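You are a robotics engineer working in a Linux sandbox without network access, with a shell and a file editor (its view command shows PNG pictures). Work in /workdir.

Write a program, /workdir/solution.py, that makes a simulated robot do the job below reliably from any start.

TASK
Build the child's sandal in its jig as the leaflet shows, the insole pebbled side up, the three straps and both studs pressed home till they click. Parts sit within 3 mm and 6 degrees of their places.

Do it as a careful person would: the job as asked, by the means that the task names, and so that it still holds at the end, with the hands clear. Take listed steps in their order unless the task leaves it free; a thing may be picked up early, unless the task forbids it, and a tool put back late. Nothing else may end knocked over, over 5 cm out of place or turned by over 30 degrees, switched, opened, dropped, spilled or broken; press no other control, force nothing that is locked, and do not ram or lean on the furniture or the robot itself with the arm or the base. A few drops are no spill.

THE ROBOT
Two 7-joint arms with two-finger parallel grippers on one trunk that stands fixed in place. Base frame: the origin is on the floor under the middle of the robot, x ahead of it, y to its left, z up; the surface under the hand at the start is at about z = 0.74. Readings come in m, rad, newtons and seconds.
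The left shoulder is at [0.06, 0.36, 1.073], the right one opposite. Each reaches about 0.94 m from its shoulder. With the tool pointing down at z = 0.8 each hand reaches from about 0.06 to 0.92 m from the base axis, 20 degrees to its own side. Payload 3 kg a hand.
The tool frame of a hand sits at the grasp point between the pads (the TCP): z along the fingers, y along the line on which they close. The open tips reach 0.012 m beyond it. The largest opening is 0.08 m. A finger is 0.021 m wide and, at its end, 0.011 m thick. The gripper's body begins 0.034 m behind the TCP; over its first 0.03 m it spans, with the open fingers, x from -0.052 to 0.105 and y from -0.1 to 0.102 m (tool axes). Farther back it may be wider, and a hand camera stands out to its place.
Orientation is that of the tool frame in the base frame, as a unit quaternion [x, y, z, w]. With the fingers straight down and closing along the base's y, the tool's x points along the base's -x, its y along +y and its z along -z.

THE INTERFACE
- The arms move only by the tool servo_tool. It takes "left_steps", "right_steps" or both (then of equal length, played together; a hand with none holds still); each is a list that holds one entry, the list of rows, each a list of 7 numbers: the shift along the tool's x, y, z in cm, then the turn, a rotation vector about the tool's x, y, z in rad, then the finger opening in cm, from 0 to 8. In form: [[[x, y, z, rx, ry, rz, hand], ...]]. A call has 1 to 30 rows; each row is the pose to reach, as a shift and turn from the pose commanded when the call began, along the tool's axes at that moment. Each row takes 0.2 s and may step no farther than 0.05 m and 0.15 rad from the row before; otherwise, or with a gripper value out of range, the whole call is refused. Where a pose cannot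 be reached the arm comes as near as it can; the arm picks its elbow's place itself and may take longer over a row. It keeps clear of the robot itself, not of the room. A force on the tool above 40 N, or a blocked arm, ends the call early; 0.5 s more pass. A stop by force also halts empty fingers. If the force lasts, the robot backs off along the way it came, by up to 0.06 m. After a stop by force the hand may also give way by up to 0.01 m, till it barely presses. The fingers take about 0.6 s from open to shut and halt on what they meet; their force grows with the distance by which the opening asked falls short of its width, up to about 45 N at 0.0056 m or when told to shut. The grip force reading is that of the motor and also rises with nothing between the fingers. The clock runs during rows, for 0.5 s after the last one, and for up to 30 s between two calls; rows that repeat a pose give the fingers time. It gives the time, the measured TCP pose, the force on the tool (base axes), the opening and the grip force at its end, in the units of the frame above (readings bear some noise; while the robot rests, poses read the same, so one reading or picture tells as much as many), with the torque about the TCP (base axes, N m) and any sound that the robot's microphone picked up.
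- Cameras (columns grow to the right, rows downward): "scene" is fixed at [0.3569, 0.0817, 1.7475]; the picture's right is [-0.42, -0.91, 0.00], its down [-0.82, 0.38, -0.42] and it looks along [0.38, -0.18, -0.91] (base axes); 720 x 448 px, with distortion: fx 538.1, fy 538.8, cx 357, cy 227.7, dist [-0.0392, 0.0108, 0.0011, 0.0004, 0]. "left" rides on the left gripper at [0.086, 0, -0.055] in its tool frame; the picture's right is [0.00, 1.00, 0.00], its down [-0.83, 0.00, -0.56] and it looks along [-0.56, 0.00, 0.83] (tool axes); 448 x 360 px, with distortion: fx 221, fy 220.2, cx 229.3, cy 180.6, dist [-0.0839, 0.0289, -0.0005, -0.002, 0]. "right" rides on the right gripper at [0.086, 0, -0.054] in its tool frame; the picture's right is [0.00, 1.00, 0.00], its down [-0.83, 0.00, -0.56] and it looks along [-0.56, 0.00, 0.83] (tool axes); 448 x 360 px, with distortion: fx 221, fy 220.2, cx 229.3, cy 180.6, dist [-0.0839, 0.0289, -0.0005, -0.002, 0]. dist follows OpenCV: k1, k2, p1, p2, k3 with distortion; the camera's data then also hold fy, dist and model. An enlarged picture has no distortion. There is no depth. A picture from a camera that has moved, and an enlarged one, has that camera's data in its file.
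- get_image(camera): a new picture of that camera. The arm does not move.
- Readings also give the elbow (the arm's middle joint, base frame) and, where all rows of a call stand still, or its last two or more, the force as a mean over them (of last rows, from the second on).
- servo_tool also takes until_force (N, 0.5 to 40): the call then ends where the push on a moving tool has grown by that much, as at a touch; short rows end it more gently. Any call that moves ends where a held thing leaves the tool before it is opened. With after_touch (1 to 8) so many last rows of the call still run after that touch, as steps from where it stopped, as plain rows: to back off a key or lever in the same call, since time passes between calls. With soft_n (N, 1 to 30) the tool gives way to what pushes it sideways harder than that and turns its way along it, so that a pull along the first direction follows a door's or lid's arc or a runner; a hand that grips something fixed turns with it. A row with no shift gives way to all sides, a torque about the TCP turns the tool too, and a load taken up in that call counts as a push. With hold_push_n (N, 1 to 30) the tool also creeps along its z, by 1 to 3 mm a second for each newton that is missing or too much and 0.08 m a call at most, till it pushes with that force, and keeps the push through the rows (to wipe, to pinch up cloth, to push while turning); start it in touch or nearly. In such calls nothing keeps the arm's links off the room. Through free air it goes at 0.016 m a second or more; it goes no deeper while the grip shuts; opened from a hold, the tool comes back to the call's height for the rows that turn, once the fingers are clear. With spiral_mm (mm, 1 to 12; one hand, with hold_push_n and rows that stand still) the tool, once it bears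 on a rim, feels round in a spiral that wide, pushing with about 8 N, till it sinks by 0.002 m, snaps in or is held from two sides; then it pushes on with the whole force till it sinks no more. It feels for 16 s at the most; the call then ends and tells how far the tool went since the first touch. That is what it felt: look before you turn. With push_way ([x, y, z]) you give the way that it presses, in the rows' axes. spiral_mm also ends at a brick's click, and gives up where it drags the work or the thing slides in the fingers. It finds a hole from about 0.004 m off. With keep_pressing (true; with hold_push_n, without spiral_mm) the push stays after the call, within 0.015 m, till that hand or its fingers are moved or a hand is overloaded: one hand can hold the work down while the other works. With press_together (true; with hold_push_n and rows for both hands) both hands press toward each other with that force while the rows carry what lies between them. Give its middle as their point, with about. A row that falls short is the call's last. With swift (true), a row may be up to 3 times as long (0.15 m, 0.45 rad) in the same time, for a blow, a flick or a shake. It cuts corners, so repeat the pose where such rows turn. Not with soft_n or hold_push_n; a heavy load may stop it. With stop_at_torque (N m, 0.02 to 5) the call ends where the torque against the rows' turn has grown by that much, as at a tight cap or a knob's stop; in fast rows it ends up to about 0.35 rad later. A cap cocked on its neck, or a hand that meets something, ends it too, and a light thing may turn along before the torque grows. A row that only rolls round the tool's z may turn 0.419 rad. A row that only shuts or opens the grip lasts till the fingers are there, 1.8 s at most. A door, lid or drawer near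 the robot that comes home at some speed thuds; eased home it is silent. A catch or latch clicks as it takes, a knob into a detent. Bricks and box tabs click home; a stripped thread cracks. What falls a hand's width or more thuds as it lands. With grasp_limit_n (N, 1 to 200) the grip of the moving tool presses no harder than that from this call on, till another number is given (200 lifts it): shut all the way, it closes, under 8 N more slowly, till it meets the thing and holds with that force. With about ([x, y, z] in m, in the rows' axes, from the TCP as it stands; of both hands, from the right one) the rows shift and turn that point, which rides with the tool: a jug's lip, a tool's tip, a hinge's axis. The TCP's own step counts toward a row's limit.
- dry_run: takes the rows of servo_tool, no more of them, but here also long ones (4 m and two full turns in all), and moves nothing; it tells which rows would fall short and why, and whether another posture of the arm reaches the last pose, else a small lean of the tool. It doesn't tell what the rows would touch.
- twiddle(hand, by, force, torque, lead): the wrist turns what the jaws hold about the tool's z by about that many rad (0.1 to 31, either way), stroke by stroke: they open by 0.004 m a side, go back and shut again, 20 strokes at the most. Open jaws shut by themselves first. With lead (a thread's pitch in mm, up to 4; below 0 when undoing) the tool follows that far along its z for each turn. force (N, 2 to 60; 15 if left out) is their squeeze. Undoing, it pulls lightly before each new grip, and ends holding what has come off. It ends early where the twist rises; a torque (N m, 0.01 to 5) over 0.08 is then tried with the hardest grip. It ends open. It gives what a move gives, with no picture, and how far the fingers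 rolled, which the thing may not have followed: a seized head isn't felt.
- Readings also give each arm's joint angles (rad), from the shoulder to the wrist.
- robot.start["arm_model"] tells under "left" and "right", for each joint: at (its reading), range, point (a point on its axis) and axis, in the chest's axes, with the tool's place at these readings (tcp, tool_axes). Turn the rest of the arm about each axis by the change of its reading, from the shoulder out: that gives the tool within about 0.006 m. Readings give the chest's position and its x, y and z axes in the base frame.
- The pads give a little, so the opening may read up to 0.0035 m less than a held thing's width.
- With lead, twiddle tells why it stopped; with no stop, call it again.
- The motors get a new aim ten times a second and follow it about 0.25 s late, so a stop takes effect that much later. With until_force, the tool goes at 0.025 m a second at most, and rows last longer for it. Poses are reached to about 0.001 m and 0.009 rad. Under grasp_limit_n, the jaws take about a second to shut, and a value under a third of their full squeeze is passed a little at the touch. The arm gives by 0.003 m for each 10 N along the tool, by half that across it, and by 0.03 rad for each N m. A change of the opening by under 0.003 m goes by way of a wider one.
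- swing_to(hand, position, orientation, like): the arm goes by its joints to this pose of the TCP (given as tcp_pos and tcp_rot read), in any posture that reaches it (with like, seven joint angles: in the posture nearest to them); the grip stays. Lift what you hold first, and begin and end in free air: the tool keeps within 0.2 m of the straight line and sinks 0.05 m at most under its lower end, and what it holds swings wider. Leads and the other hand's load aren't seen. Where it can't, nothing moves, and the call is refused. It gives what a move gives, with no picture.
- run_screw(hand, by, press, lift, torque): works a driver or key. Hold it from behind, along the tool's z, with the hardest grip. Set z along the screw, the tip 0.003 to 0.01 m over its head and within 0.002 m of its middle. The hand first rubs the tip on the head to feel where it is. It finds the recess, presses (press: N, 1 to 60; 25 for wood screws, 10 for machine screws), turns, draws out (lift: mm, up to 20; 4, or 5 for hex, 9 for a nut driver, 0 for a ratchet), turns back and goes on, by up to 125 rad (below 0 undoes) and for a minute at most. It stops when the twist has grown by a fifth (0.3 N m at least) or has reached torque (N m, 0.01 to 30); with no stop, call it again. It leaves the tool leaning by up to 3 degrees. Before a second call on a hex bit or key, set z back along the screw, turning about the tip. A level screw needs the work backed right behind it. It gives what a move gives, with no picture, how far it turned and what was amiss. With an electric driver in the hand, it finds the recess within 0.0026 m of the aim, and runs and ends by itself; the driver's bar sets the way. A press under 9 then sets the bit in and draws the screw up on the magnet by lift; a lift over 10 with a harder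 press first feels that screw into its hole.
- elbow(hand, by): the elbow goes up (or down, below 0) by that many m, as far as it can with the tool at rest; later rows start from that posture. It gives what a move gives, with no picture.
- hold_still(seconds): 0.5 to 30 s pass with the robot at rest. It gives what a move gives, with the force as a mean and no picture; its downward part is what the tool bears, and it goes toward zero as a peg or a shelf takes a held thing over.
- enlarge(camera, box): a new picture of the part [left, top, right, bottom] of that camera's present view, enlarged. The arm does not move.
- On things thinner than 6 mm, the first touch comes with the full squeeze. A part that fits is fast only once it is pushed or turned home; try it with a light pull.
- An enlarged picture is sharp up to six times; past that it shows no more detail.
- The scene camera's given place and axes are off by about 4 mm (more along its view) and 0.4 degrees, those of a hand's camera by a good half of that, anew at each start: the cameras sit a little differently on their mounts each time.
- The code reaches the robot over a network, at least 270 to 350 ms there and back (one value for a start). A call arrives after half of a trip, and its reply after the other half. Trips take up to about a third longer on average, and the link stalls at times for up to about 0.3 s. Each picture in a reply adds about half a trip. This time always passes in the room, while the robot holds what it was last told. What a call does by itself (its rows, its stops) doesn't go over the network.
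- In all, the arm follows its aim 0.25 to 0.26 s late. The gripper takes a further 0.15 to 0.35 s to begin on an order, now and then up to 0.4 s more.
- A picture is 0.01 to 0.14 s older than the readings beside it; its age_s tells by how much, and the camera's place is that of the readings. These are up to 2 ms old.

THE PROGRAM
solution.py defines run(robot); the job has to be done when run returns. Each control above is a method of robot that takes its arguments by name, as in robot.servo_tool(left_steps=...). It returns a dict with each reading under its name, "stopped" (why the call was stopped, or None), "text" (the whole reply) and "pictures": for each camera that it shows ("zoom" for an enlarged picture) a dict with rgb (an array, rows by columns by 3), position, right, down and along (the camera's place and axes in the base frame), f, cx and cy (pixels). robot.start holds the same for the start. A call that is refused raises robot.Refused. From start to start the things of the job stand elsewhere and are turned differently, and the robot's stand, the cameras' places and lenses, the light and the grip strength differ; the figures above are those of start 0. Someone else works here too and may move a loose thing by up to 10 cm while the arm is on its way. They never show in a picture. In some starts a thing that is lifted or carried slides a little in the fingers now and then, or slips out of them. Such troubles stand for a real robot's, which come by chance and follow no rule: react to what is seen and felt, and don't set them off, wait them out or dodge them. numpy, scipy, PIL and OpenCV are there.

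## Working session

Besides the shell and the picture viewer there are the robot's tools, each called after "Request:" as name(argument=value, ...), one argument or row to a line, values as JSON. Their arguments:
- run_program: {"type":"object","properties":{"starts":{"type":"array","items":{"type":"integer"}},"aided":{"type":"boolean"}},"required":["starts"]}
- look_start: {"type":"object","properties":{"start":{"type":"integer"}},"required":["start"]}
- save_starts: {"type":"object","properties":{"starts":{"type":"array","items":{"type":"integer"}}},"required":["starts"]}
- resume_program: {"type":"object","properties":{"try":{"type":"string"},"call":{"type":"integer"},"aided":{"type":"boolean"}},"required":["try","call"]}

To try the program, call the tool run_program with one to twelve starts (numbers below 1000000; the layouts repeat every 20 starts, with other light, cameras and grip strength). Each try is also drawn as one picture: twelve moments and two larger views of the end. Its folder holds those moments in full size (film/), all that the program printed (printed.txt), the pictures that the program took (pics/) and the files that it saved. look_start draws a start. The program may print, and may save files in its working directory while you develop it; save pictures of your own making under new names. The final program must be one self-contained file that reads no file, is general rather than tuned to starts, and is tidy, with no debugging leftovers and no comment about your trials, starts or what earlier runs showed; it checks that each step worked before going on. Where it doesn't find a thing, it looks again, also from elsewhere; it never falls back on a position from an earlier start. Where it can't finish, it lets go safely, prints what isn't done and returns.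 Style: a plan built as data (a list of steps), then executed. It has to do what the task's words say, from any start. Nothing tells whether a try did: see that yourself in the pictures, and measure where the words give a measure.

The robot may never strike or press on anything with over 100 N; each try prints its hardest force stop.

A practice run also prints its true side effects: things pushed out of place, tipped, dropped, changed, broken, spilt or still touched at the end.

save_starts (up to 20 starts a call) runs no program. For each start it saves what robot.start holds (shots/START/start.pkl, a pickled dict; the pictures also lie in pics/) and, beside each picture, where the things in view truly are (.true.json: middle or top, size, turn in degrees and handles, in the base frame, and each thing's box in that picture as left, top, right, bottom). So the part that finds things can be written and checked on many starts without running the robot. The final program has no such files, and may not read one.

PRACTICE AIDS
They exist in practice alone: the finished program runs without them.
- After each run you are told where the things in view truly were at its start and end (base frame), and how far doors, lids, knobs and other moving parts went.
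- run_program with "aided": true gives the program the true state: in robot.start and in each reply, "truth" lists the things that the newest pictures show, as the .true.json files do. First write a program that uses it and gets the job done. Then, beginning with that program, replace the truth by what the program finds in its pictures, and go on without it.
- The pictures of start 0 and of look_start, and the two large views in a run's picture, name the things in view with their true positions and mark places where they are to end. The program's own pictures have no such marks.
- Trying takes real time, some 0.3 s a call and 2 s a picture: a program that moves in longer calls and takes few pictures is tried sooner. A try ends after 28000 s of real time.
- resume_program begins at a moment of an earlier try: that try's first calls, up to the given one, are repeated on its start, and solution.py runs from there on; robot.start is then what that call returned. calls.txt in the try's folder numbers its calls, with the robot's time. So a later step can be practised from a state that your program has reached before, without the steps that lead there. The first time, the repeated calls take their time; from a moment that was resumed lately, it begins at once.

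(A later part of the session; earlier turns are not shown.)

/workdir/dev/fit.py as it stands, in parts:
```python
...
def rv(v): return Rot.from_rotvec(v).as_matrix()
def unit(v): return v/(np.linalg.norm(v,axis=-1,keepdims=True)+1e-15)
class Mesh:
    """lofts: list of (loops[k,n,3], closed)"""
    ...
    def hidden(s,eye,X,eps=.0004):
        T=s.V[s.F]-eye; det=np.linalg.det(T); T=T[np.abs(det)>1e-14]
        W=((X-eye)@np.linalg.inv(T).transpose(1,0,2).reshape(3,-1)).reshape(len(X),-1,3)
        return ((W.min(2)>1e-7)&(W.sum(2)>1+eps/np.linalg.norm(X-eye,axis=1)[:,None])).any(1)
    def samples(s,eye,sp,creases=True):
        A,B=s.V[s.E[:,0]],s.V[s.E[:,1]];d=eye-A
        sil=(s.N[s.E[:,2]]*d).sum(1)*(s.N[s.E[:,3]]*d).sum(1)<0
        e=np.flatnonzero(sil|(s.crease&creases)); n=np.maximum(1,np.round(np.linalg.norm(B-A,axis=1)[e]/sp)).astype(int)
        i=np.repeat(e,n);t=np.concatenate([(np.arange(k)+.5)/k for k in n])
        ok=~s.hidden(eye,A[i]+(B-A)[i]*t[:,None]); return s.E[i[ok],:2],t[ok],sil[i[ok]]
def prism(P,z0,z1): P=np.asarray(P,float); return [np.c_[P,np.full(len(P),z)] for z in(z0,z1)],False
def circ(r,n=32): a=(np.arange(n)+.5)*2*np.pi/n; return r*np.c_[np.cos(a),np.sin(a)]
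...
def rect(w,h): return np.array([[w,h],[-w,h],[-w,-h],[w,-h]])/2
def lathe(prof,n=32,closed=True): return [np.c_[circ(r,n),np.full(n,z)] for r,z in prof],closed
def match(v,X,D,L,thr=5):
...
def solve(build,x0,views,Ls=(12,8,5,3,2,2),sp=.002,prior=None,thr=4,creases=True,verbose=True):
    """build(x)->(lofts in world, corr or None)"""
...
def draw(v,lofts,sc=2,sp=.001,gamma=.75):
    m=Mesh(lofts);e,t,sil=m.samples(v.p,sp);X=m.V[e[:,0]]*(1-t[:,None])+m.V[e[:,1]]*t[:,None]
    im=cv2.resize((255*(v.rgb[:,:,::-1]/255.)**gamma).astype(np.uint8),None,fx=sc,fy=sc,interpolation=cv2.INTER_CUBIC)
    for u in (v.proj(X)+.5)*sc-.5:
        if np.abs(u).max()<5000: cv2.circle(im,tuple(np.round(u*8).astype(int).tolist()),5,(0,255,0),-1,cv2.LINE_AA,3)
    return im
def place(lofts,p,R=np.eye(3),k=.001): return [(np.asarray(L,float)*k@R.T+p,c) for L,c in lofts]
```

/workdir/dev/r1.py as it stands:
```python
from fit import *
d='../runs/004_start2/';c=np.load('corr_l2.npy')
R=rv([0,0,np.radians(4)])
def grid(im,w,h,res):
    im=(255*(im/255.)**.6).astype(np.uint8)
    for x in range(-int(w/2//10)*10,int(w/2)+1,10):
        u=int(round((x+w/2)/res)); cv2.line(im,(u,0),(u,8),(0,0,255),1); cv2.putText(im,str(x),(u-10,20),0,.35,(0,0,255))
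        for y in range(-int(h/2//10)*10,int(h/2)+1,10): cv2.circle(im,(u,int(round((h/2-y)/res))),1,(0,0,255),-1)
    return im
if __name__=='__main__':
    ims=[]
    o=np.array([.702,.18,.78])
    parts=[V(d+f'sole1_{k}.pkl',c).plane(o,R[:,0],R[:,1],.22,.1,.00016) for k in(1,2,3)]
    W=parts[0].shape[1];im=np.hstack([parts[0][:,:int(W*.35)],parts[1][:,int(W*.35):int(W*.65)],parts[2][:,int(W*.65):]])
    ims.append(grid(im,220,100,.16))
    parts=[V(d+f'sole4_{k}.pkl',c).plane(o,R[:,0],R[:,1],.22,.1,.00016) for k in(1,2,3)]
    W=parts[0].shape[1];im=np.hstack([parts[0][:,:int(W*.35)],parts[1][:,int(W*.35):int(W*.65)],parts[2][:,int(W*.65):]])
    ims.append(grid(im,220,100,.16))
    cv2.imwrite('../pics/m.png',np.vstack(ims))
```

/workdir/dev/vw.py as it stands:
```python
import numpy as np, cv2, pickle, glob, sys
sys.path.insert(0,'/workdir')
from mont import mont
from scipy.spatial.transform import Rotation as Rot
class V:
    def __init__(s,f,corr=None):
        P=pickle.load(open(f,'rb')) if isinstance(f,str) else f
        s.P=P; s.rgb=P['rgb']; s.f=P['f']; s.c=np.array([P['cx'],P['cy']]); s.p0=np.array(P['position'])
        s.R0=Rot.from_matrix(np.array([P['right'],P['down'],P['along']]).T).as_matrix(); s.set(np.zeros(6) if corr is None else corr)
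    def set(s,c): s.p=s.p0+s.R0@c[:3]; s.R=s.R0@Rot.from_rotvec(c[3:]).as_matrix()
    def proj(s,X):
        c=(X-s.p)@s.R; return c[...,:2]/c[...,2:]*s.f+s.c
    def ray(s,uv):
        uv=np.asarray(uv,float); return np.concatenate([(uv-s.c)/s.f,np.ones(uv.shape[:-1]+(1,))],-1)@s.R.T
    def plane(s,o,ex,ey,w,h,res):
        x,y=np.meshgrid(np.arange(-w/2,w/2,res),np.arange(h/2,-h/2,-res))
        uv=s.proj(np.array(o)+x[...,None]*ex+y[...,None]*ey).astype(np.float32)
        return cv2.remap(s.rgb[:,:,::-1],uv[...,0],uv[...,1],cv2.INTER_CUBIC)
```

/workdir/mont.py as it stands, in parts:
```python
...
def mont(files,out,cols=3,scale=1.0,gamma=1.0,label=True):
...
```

View /workdir/pics/m2.png

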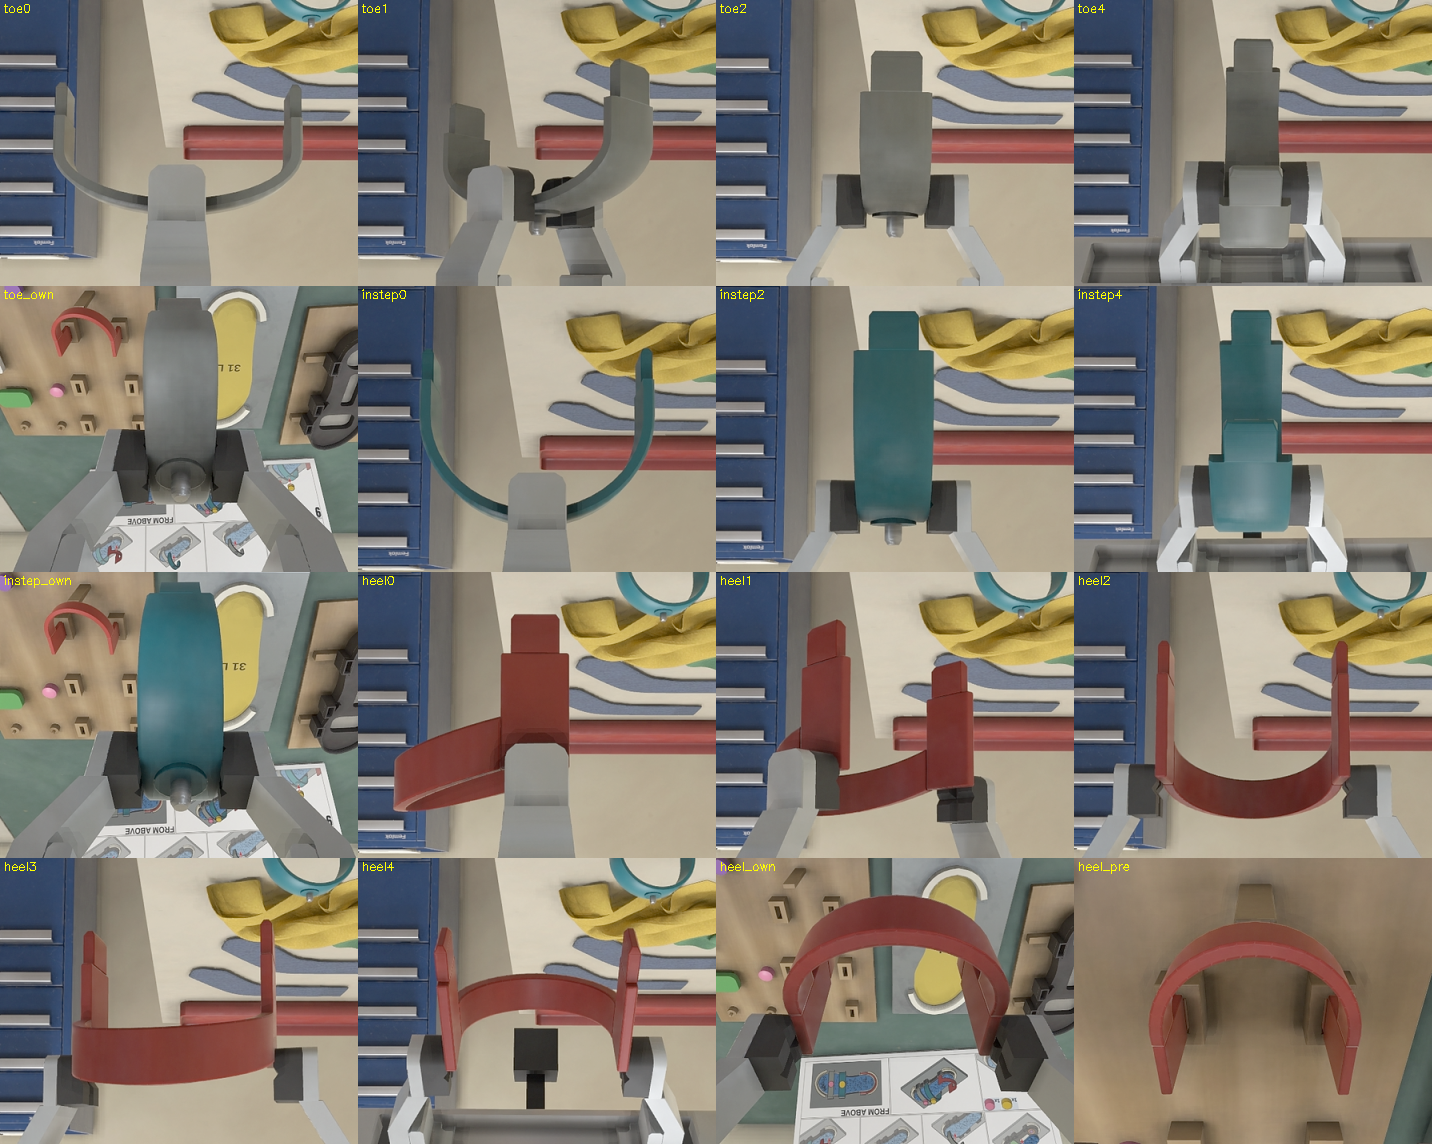

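View /workdir/pics/m.png

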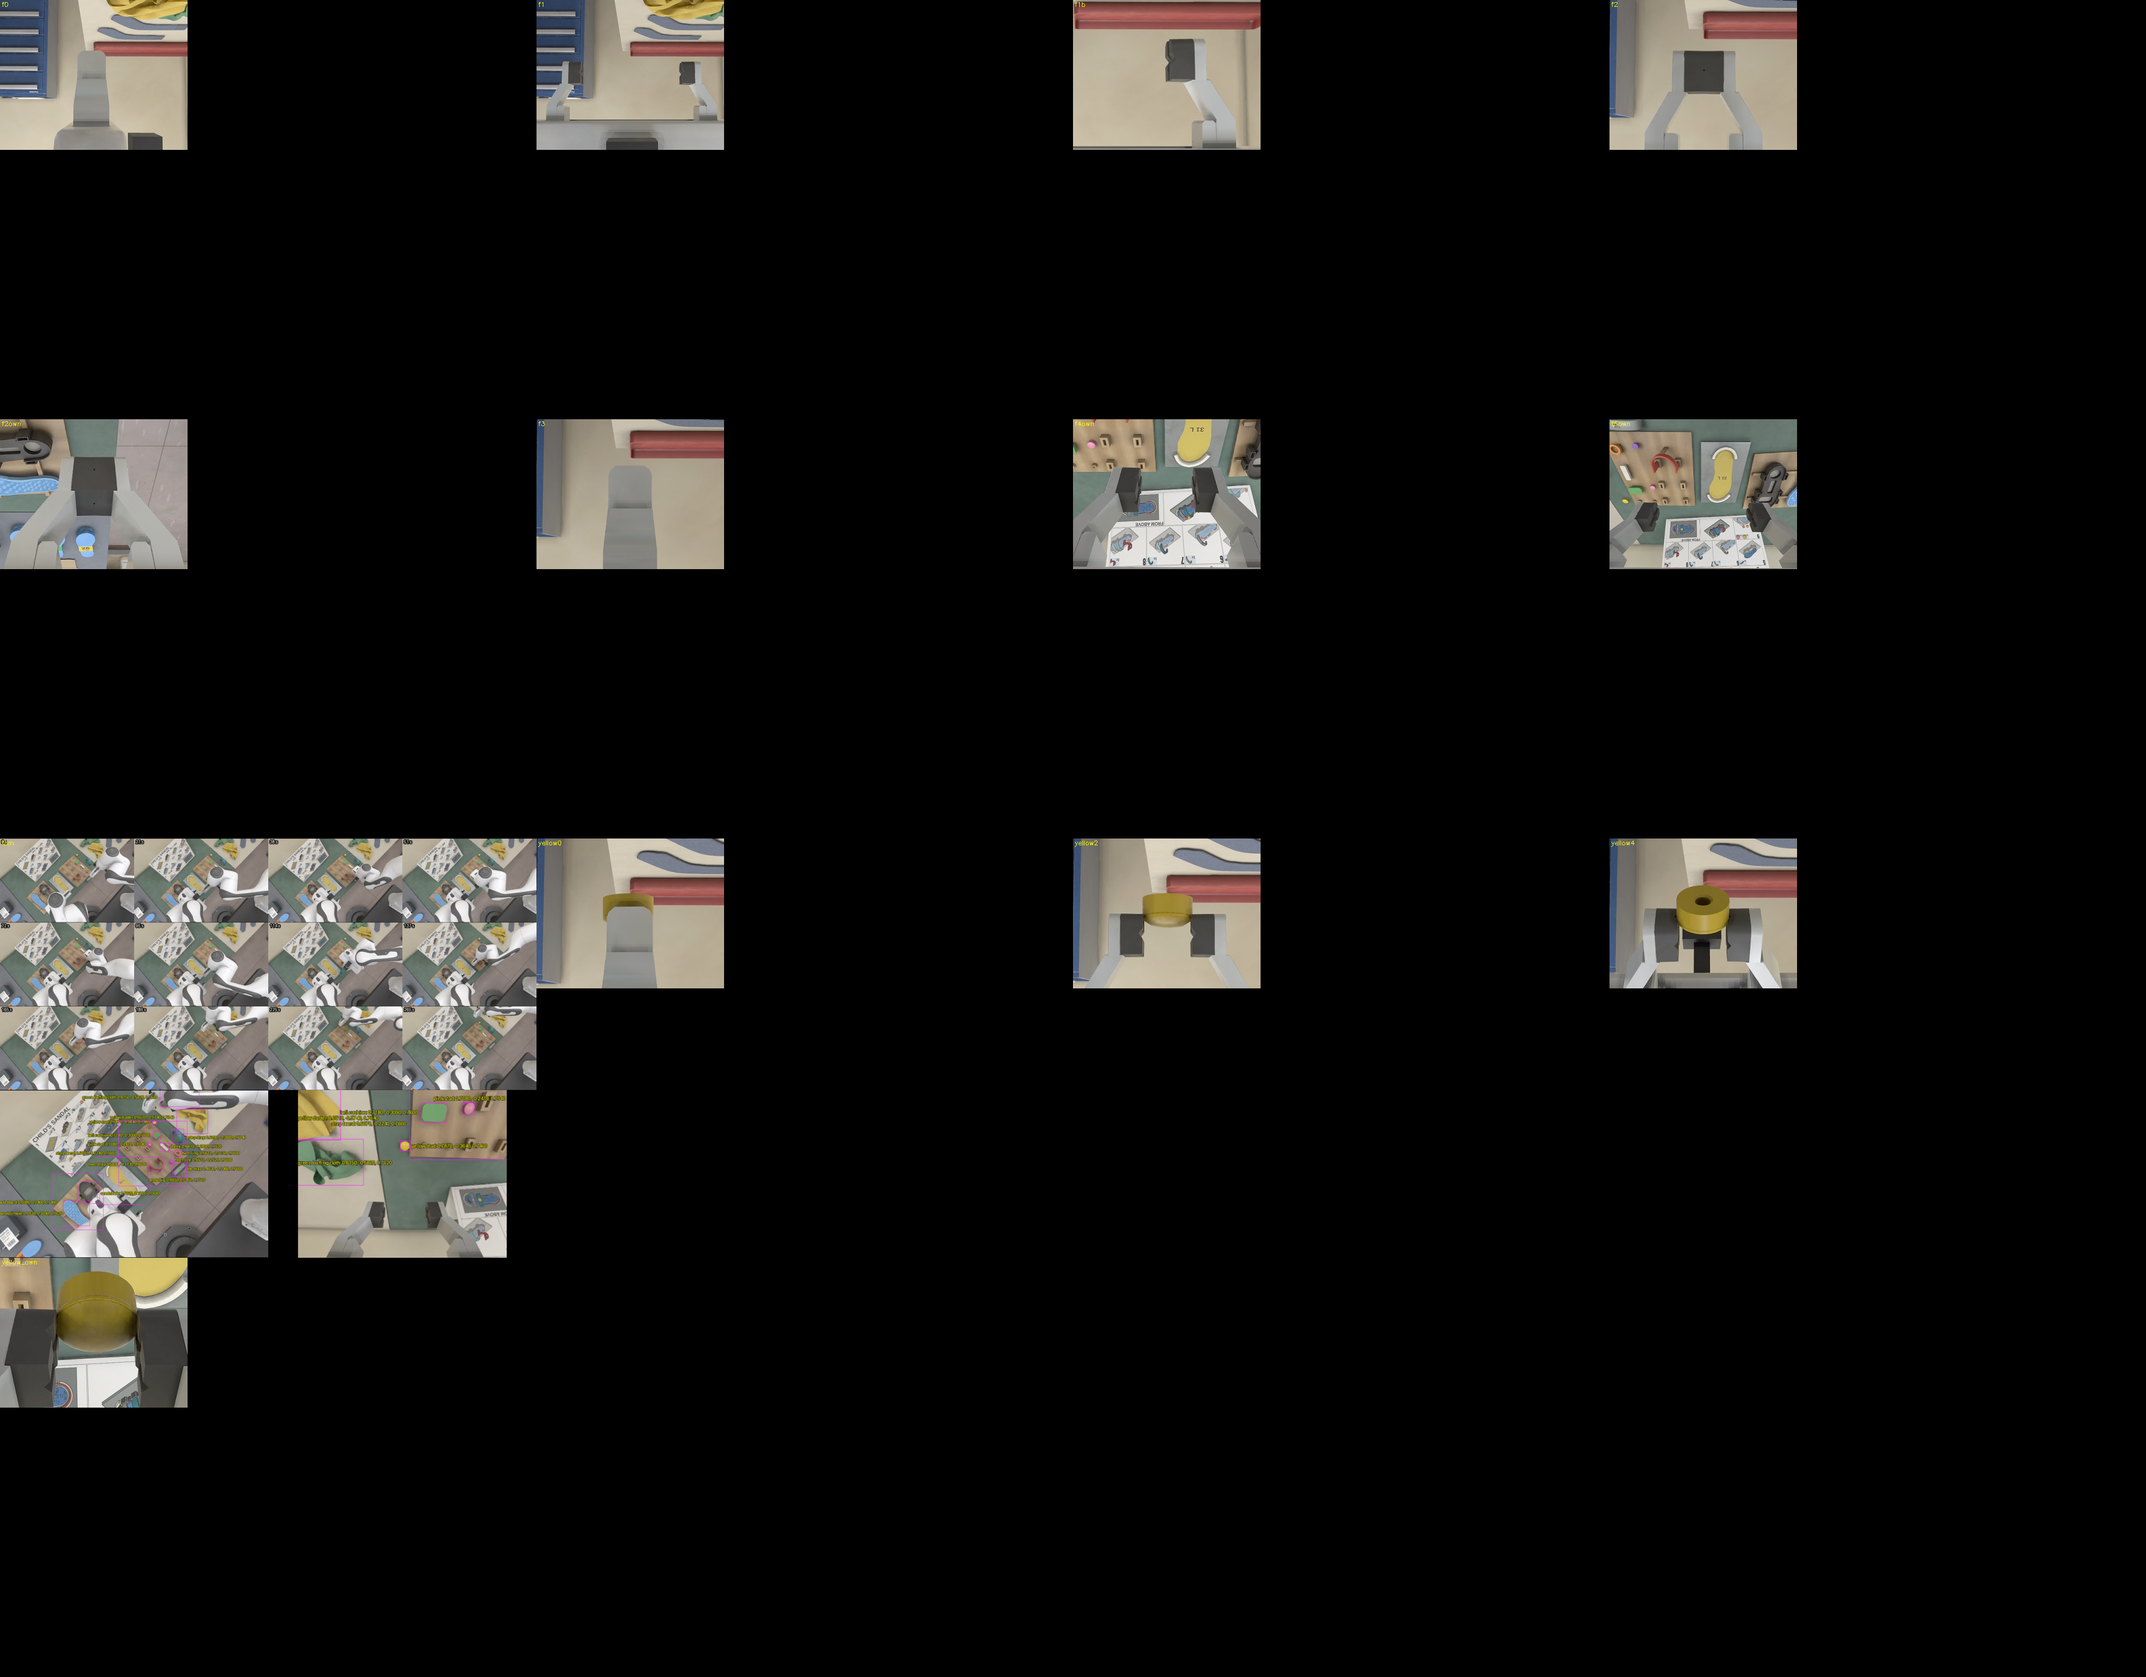

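```bash
cd /workdir/dev; cat > r2.py <<'E'
from fit import *
from r1 import grid
d='../runs/005_start2/';c=np.load('corr_l2.npy')
def tool(v,h='right'): s=v.P['state']; return np.array(s[h+'_tcp_pos']),Rot.from_quat(s[h+'_tcp_rot']).as_matrix()
def g(n,ax,off,zc,w,h,res=.2):
    v=V(d+n+'.pkl',c);p,R=tool(v);o=1-ax
    return grid(v.plane(p+R[:,2]*zc*.001+R[:,o]*off*.001*np.sign((v.p-p)@R[:,o]),R[:,ax],-R[:,2],w*.001,h*.001,res*.001),w,h,res)
if __name__=='__main__':
  mont([g('toe0',0,10.5,20,96,76),g('instep0',0,12,20,96,76),g('heel0',0,33,20,96,76),g('toe2',1,42,20,96,76),g('heel2',1,10,20,96,76),g('f1',1,9,-20,130,76,.27),g('f3',0,11,-10,64,50,.133),g('f2',1,9,-10,64,50,.133),g('yellow2',1,0,10,48,38,.1)],'../pics/m.png',3)
E
python3 r2.py
```

```text
(no output)
```

View /workdir/pics/m.png

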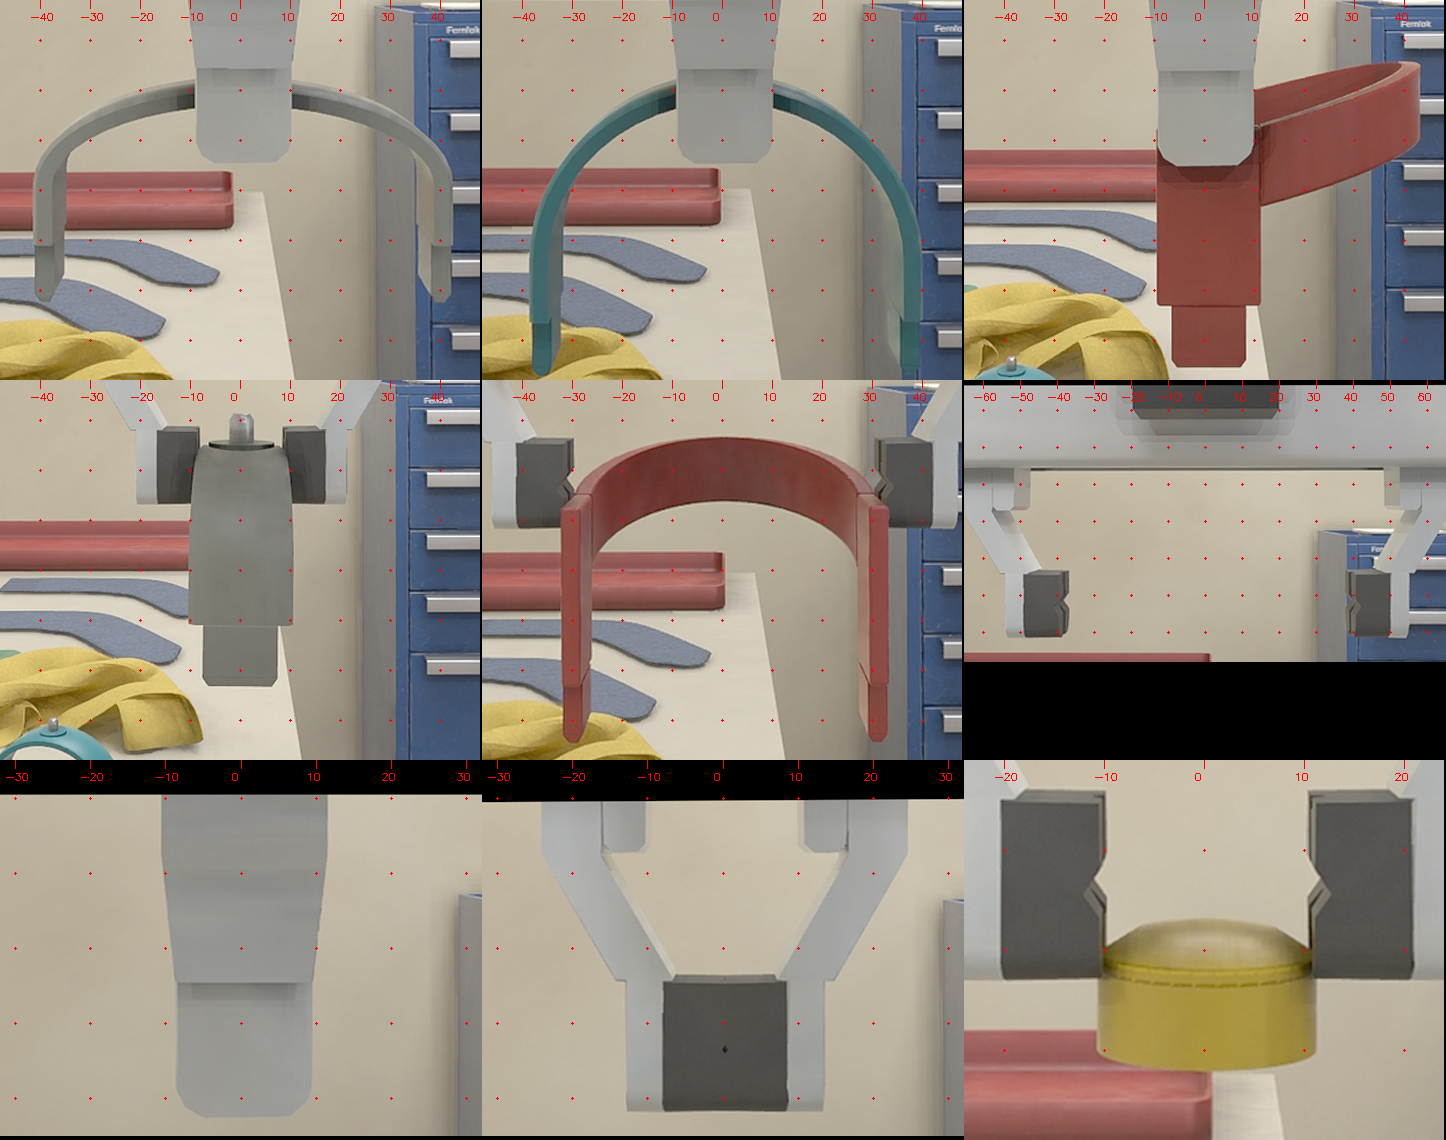

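```bash
cd /workdir/dev; cat > shapes.py <<'E'
from fit import *
def box(x0,x1,y0,y1,z0,z1): return prism([[x1,y1],[x0,y1],[x0,y0],[x1,y0]],z0,z1)
def tab(y,w=15,t=3.6,l=12,c=1):
    return [np.c_[rect(a,b)+[0,y],np.full(4,z)] for a,b,z in((w-2*c,t-2*c,-l),(w,t,c-l),(w,t,0))],False
def arch(a,h0,b,n,t,w,tw,tl,dr,dz,pr,pz,tt):
    """origin: midway between the shoulders; x along the sole, y across"""
    u=np.linspace(0,np.pi,21);c,s=np.cos(u),np.abs(np.sin(u))
    P=np.c_[a*np.sign(c)*np.abs(c)**n,h0+b*s**n];P=np.vstack([[a,0],P,[-a,0]])
    T=unit(np.gradient(P,axis=0));N=np.c_[T[:,1],-T[:,0]]
    L=[[[sx*w/2,*(p+sn*t/2*m)] for sx,sn in((1,1),(-1,1),(-1,-1),(1,-1))] for p,m in zip(P,N)]
    return [(L,False),tab(a,tw,tt,tl),tab(-a,tw,tt,tl),prism(circ(dr,16),h0+b,dz),lathe([(pr,dz),(pr,pz-.8),(pr-.8,pz)],12,False)]
def heel(a,w,H,t,d,bh,rise,z0,n,tw,tl,tt):
    u=np.linspace(0,np.pi,19);c,s=np.cos(u),np.abs(np.sin(u))
    P=np.c_[-w/2-d*s**n,a*np.sign(c)*np.abs(c)**n];T=unit(np.gradient(P,axis=0));T[0]=[-1,0];T[-1]=[1,0];N=np.c_[T[:,1],-T[:,0]]
    L=[[[*(p+sn*t/2*m),z0+rise*k-sz*bh] for sz,sn in((0,1),(1,1),(1,-1),(0,-1))] for p,m,k in zip(P,N,s**n)]
    return [(L,False)]+[box(-w/2,w/2,y-t/2,y+t/2,0,H) for y in(a,-a)]+[tab(a,tw,tt,tl),tab(-a,tw,tt,tl)]
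def stud(r,h,H): return [lathe([(r,0),(r,h),(.85*r,h+(H-h)*.36),(.55*r,h+(H-h)*.76),(.2*r,H)],24,False)]
def fingers(op):
    o=op/2
    return [([[[sx*w,s*(o+(a,b)[k]),z] for sx,k in((1,0),(-1,0),(-1,1),(1,1))] for w,a,b,z in((9,0,14.3,12),(9,0,14.3,-6),(9,7,15,-6.1),(11,16,25.5,-23),(11,11,25.5,-34))],False) for s in(1,-1)]
def joint(items,x0,Ls=(10,7,5,3,2),sp=.002,prior={},thr=4):
    """items: (view, hand, fn(x)->(lofts, occluders)); x: dict of arrays"""
    keys=list(x0);sz=np.cumsum([0]+[len(x0[k]) for k in keys]);x=np.concatenate([np.array(x0[k],float) for k in keys]);x00=x.copy()
    pr=np.concatenate([np.broadcast_to(prior.get(k,10.),len(x0[k])) for k in keys])
    un=lambda x:{k:x[sz[i]:sz[i+1]] for i,k in enumerate(keys)}
    verts=lambda lofts:np.vstack([np.asarray(L,float).reshape(-1,3) for L,_ in lofts])
    for L in Ls:
        d=un(x);obs=[]
        for v,h,fn,occ in items:
            v.set(d[h]*.001);m=Mesh(fn(d));e,t,sil=m.samples(v.p,sp);X=m.V[e[:,0]]*(1-t[:,None])+m.V[e[:,1]]*t[:,None]
            q,n,ok=match(v,X,unit(m.V[e[:,1]]-m.V[e[:,0]]),L,thr)
            if occ: ok&=~Mesh(occ).hidden(v.p,X)
            obs.append((v,h,fn,e[ok],t[ok,None],q[ok],n[ok]))
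        def res(x,split=False):
            d=un(x);out=[];cache={}
            for v,h,fn,e,t,q,n in obs:
                v.set(d[h]*.001)
                if fn not in cache: cache[fn]=verts(fn(d))
                Vv=cache[fn];out.append(((v.proj(Vv[e[:,0]]*(1-t)+Vv[e[:,1]]*t)-q)*n).sum(1))
            return out if split else np.concatenate(out)
        for it in range(3):
            r=res(x);J=np.stack([(res(x+1e-3*e)-r)/1e-3 for e in np.eye(len(x))],1) if it==0 else J
            w=1/(1+(r/max(.5,L/4))**2)
            x=x-np.linalg.solve(J.T@(J*w[:,None])+np.diag(1/pr**2),J.T@(w*r)+(x-x00)/pr**2)
    r=res(x,True);print('med',np.round([np.median(np.abs(a)) if len(a) else -1 for a in r],2).tolist(),'n',sum(map(len,r)))
    return un(x)
def tool(v,h='right'): s=v.P['state']; return np.array(s[h+'_tcp_pos']),Rot.from_quat(s[h+'_tcp_rot']).as_matrix()
def at(lofts,x,p0,R0): return place(lofts,np.array(p0)+x[:3]*.001,rv(x[3:6]*.01)@R0)
def rz(d): return rv([0,0,np.radians(d)])
E
cat > f3.py <<'E'
from shapes import *
d4='../runs/004_start2/';d5='../runs/005_start2/'
x0={'right':np.load('corr_r2.npy')*1000,'left':np.load('corr_l2.npy')*1000,
'toe':[40,15,16.5,.85,3.6,21,15,12,7,34.5,2.5,41,3.6],'instep':[37.5,15,32,1,3.6,24,15,12,7,49.5,2.5,56,3.6],'heel':[31,21,36,3.6,30,15,10,36,1,15,12,3.6]}
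S={'toe':arch,'instep':arch,'heel':heel}
W={'toe':([.492,-.248,.752],rz(-3)),'instep':([.629,-.388,.752],rz(75)),'heel':([.605,-.155,.761],rz(0))}
G={'toe':([.492,-.248,.783],87),'instep':([.629,-.388,.799],-15),'heel':([.606,-.155,.804],0)}
items=[];prior={}
for j,k in enumerate(S):
    x0[k+'w']=np.zeros(6);x0[k+'h']=np.zeros(6);prior[k]=np.where(np.array(x0[k])<1.1,.1,1.)
    fn=lambda d,k=k:at(S[k](*d[k]),d[k+'w'],*W[k])
    for f in sorted(glob.glob(d4+f'board*_{9+j}.pkl'))+[d5+k+'_pre.pkl']:
        v=V(f);items.append((v,'right',fn,place(fingers(v.P['state']['right_opening']*1000),*tool(v))))
    Rg=rz(G[k][1])@np.diag([-1.,1,-1]);pg=Rg.T@(np.array(W[k][0])-G[k][0]);Rg=Rg.T@W[k][1]
    for n,h in [(f'{k}{i}','left') for i in range(5)]+[(k+'_own','right')]:
        v=V(d5+n+'.pkl');p,R=tool(v)
        items.append((v,h,lambda d,k=k,p=p,R=R,pg=pg,Rg=Rg:place(at(S[k](*d[k]),d[k+'h'],pg,Rg),p,R,1),place(fingers(v.P['state']['right_opening']*1000),p,R)))
x0['board']=np.zeros(6);fn=lambda d:at([prism(rect(300,250),-8,0)],d['board'],[.665,-.205,.748],np.eye(3))
for f in sorted(glob.glob(d4+'board*_[1-4].pkl')): v=V(f);items.append((v,'right',fn,place(fingers(80),*tool(v))))
x0['jig']=np.zeros(6);fn=lambda d:at([prism(rect(250,140),-12,0)],d['jig'],[.665,.015,.752],np.eye(3))
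for f in sorted(glob.glob(d4+'jig*_[012].pkl')): v=V(f);h='left' if 'jigL' in f else 'right';items.append((v,h,fn,place(fingers(80),*tool(v,h))))
x=joint(items,x0,prior=prior,Ls=(14,10,7,5,3,2),sp=.003)
for k in x: print(k,np.round(x[k],2).tolist())
pickle.dump(x,open('x3.pkl','wb'))
mont([draw(items[i][0],items[i][2](x),1,.0012) for i in(3,7,8,13,17,22,23,27,32,36,37,41)],'../pics/m.png',4,.8)
E
time python3 f3.py
```

```text
med [0.34, 0.61, 0.7, 0.6, 0.23, 0.26, 0.64, 0.2, 0.92, 0.69, 0.37, 0.47, 0.51, 0.22, 0.48, 0.43, 0.49, 0.52, 0.37, 0.5, 0.35, 1.67, 0.85, 0.51, 0.72, 0.4, 0.7, 1.26, 0.6, 0.59, 0.63, 0.46, 0.56, 0.43, 0.7, 0.54, 0.48, 0.42, 0.51, 0.39, 0.49, 0.64, 0.15, 0.17, 0.11, 0.18, 0.18, 0.93, 0.2, 0.8, 0.21, 0.11, 0.21, 0.1, 0.2, 0.16, 0.26, 0.43, 0.05, 0.45, 0.32, 0.43, 0.09, 0.14, 0.08, 0.15, 0.1, 0.73, 0.31, 0.54, 0.41, 0.3, 0.26, 0.34, 1.08, 0.45, 0.3, 0.1, 0.16, 0.41, 0.42, 0.19] n 12512
right [0.32, 2.51, 3.98, -2.21, -3.72, -1.75]
left [1.34, -1.63, 0.34, -1.11, -0.79, 1.42]
toe [41.05, 15.0, 17.05, 1.07, 0.17, 21.09, 14.99, 12.53, 7.84, 33.55, 2.81, 40.55, 2.89]
instep [37.47, 12.87, 33.18, 1.03, 3.32, 23.95, 15.01, 12.15, 7.87, 49.3, 2.84, 56.35, 3.75]
heel [30.97, 20.45, 36.44, 3.71, 32.08, 16.24, 9.78, 36.33, 0.87, 14.85, 12.28, 4.02]
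toew [-0.35, 0.52, 0.06, 0.33, -0.34, -1.01]
toeh [-0.08, -0.34, 0.3, 1.37, -0.58, 0.35]
instepw [-0.52, -0.47, 0.55, -0.24, 0.08, -0.3]
insteph [0.19, 0.16, -0.74, -0.35, 0.27, -0.51]
heelw [-0.01, 0.34, 0.79, -0.54, 0.29, -0.18]
heelh [-0.31, 0.08, 0.24, -0.1, -1.12, 0.49]
board [-0.1, 0.3, -0.48, -0.1, 0.07, -0.17]
jig [0.49, 0.18, -0.77, 0.09, 0.1, -0.19]
real	0m36.222s
user	0m40.837s
sys	0m2.117s
```

View /workdir/pics/m.png

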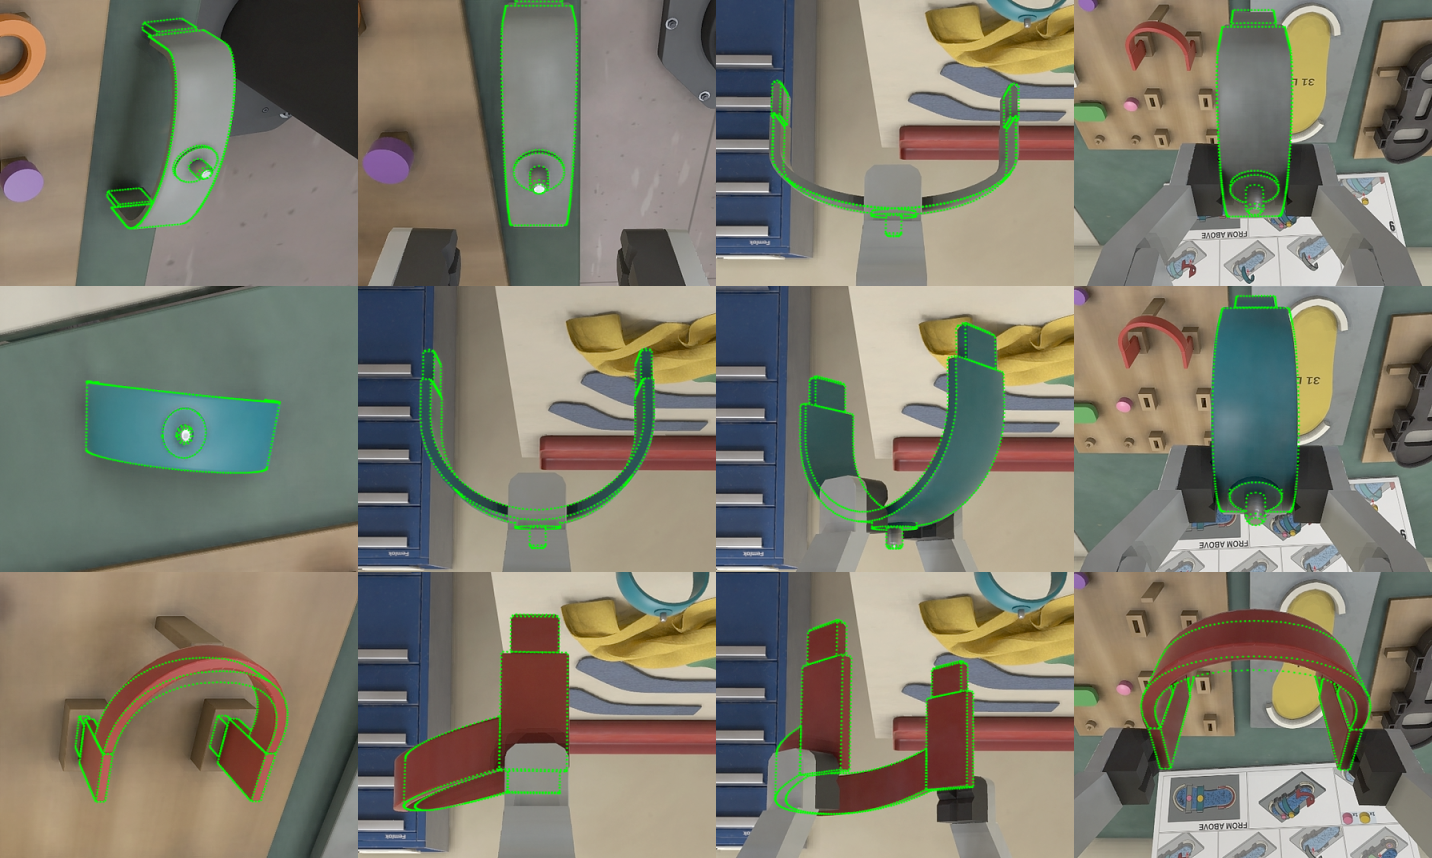

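```bash
cd /workdir/dev; sed -i "s/'toe':\[40,15,16.5,.85,3.6,21,15,12,7,34.5,2.5,41,3.6\]/'toe':[40,14,16.5,1,3.6,21,15,12,7.9,33.5,2.8,40.5,3.8]/; s/'instep':\[37.5,15,32,1,3.6,24,15,12,7,49.5,2.5,56,3.6\]/'instep':[37.5,13,33.2,1,3.6,24,15,12,7.9,49.3,2.8,56.3,3.8]/; s/'heel':\[31,21,36,3.6,30,15,10,36,1,15,12,3.6\]/'heel':[31,20.5,36,3.7,36.5,16,10,36,1,15,12,3.8]/; s/Ls=(14,10,7,5,3,2)/Ls=(6,5,4,3,3,2,2)/; s/^x0={'right'.*/x0={'right':[.32,2.6,3.3,-1.6,-3.7,-1.9],'left':[1.3,-1.6,.3,-1.1,-.8,1.4],/; s/^x=joint/prior['board']=[1,1,.03,.01,.01,1];prior['jig']=[1,1,1,.01,.01,1];x0['heelw'][0]=2\nx=joint/" f3.py; python3 f3.py
cat > r3.py <<'E'
from shapes import *
from r1 import grid
d='../runs/004_start2/';x=pickle.load(open('x3.pkl','rb'));cl=x['left']*.001;cr=x['right']*.001
R=rz(4)
def stitch(fs,c,o,R,w,h,res):
    P=[V(d+f+'.pkl',c).plane(np.array(o),R[:,0],R[:,1],w*.001,h*.001,res*.001) for f in fs];W=P[0].shape[1]//2
    return grid(np.hstack([P[0][:,:W],P[1][:,W:]]),w,h,res)
a=stitch(['ins1_1','ins1_2'],cl,[.693,.304,.765],R,260,90,.2)
b=stitch(['jigR3_1','jigR3_2'],cr,[.665,.015,.752],np.eye(3),260,100,.2)
c=stitch(['jigR2_1','jigR2_2'],cr,[.665,.015,.762],np.eye(3),260,100,.2)
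cv2.imwrite('../pics/m2.png',np.vstack([a,b,c]))
E
python3 r3.py
```

```text
med [0.49, 0.56, 0.62, 0.71, 0.38, 0.44, 0.89, 0.34, 0.76, 0.68, 0.26, 0.4, 0.66, 0.45, 0.44, 0.39, 0.43, 0.33, 0.31, 0.52, 0.32, 0.95, 0.73, 0.45, 0.5, 0.36, 0.61, 1.24, 0.46, 0.58, 0.67, 0.44, 0.51, 0.41, 0.85, 0.51, 0.35, 0.39, 0.27, 0.37, 0.44, 0.75, 0.11, 0.1, 0.1, 0.13, 0.34, 0.82, 0.15, 0.7, 0.11, 0.11, 0.17, 0.26, 0.33, 0.16, 0.24, 0.1, 0.04, 0.45, 0.6, 0.7, 0.25, 0.26, 0.15, 0.26, 0.11, 0.55, 0.39, 0.4, 0.36, 0.15, 0.22, 0.34, 1.42, 0.43, 0.33, 0.1, 0.17, 0.41, 0.43, 0.43] n 12430
right [0.47, 2.64, 3.55, -2.03, -4.13, -1.48]
left [1.63, -1.36, -0.0, -0.93, -1.81, 1.54]
toe [40.28, 14.08, 16.31, 1.09, 3.43, 21.02, 15.09, 12.2, 7.92, 33.56, 2.95, 40.4, 3.76]
instep [37.53, 11.98, 34.08, 1.01, 3.19, 24.05, 15.04, 12.09, 7.9, 49.27, 2.89, 56.43, 3.74]
heel [31.03, 20.38, 36.34, 3.8, 36.46, 16.13, 10.29, 36.45, 0.99, 14.81, 12.19, 4.03]
toew [-0.56, 0.51, 0.36, -0.03, -0.06, -0.94]
toeh [-0.08, -0.32, 0.0, 1.3, -0.29, 0.59]
instepw [-0.63, -0.64, 0.62, -0.21, 0.06, -0.31]
insteph [0.12, 0.12, -0.88, -0.15, 0.37, -0.24]
heelw [-0.0, 0.5, 1.14, -0.24, -0.12, -0.32]
heelh [-0.41, 0.09, 0.14, -0.37, -0.65, 0.27]
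board [-0.13, 0.25, -0.08, -0.0, 0.0, -0.2]
jig [0.35, 0.19, -0.43, 0.0, 0.0, -0.22]
```

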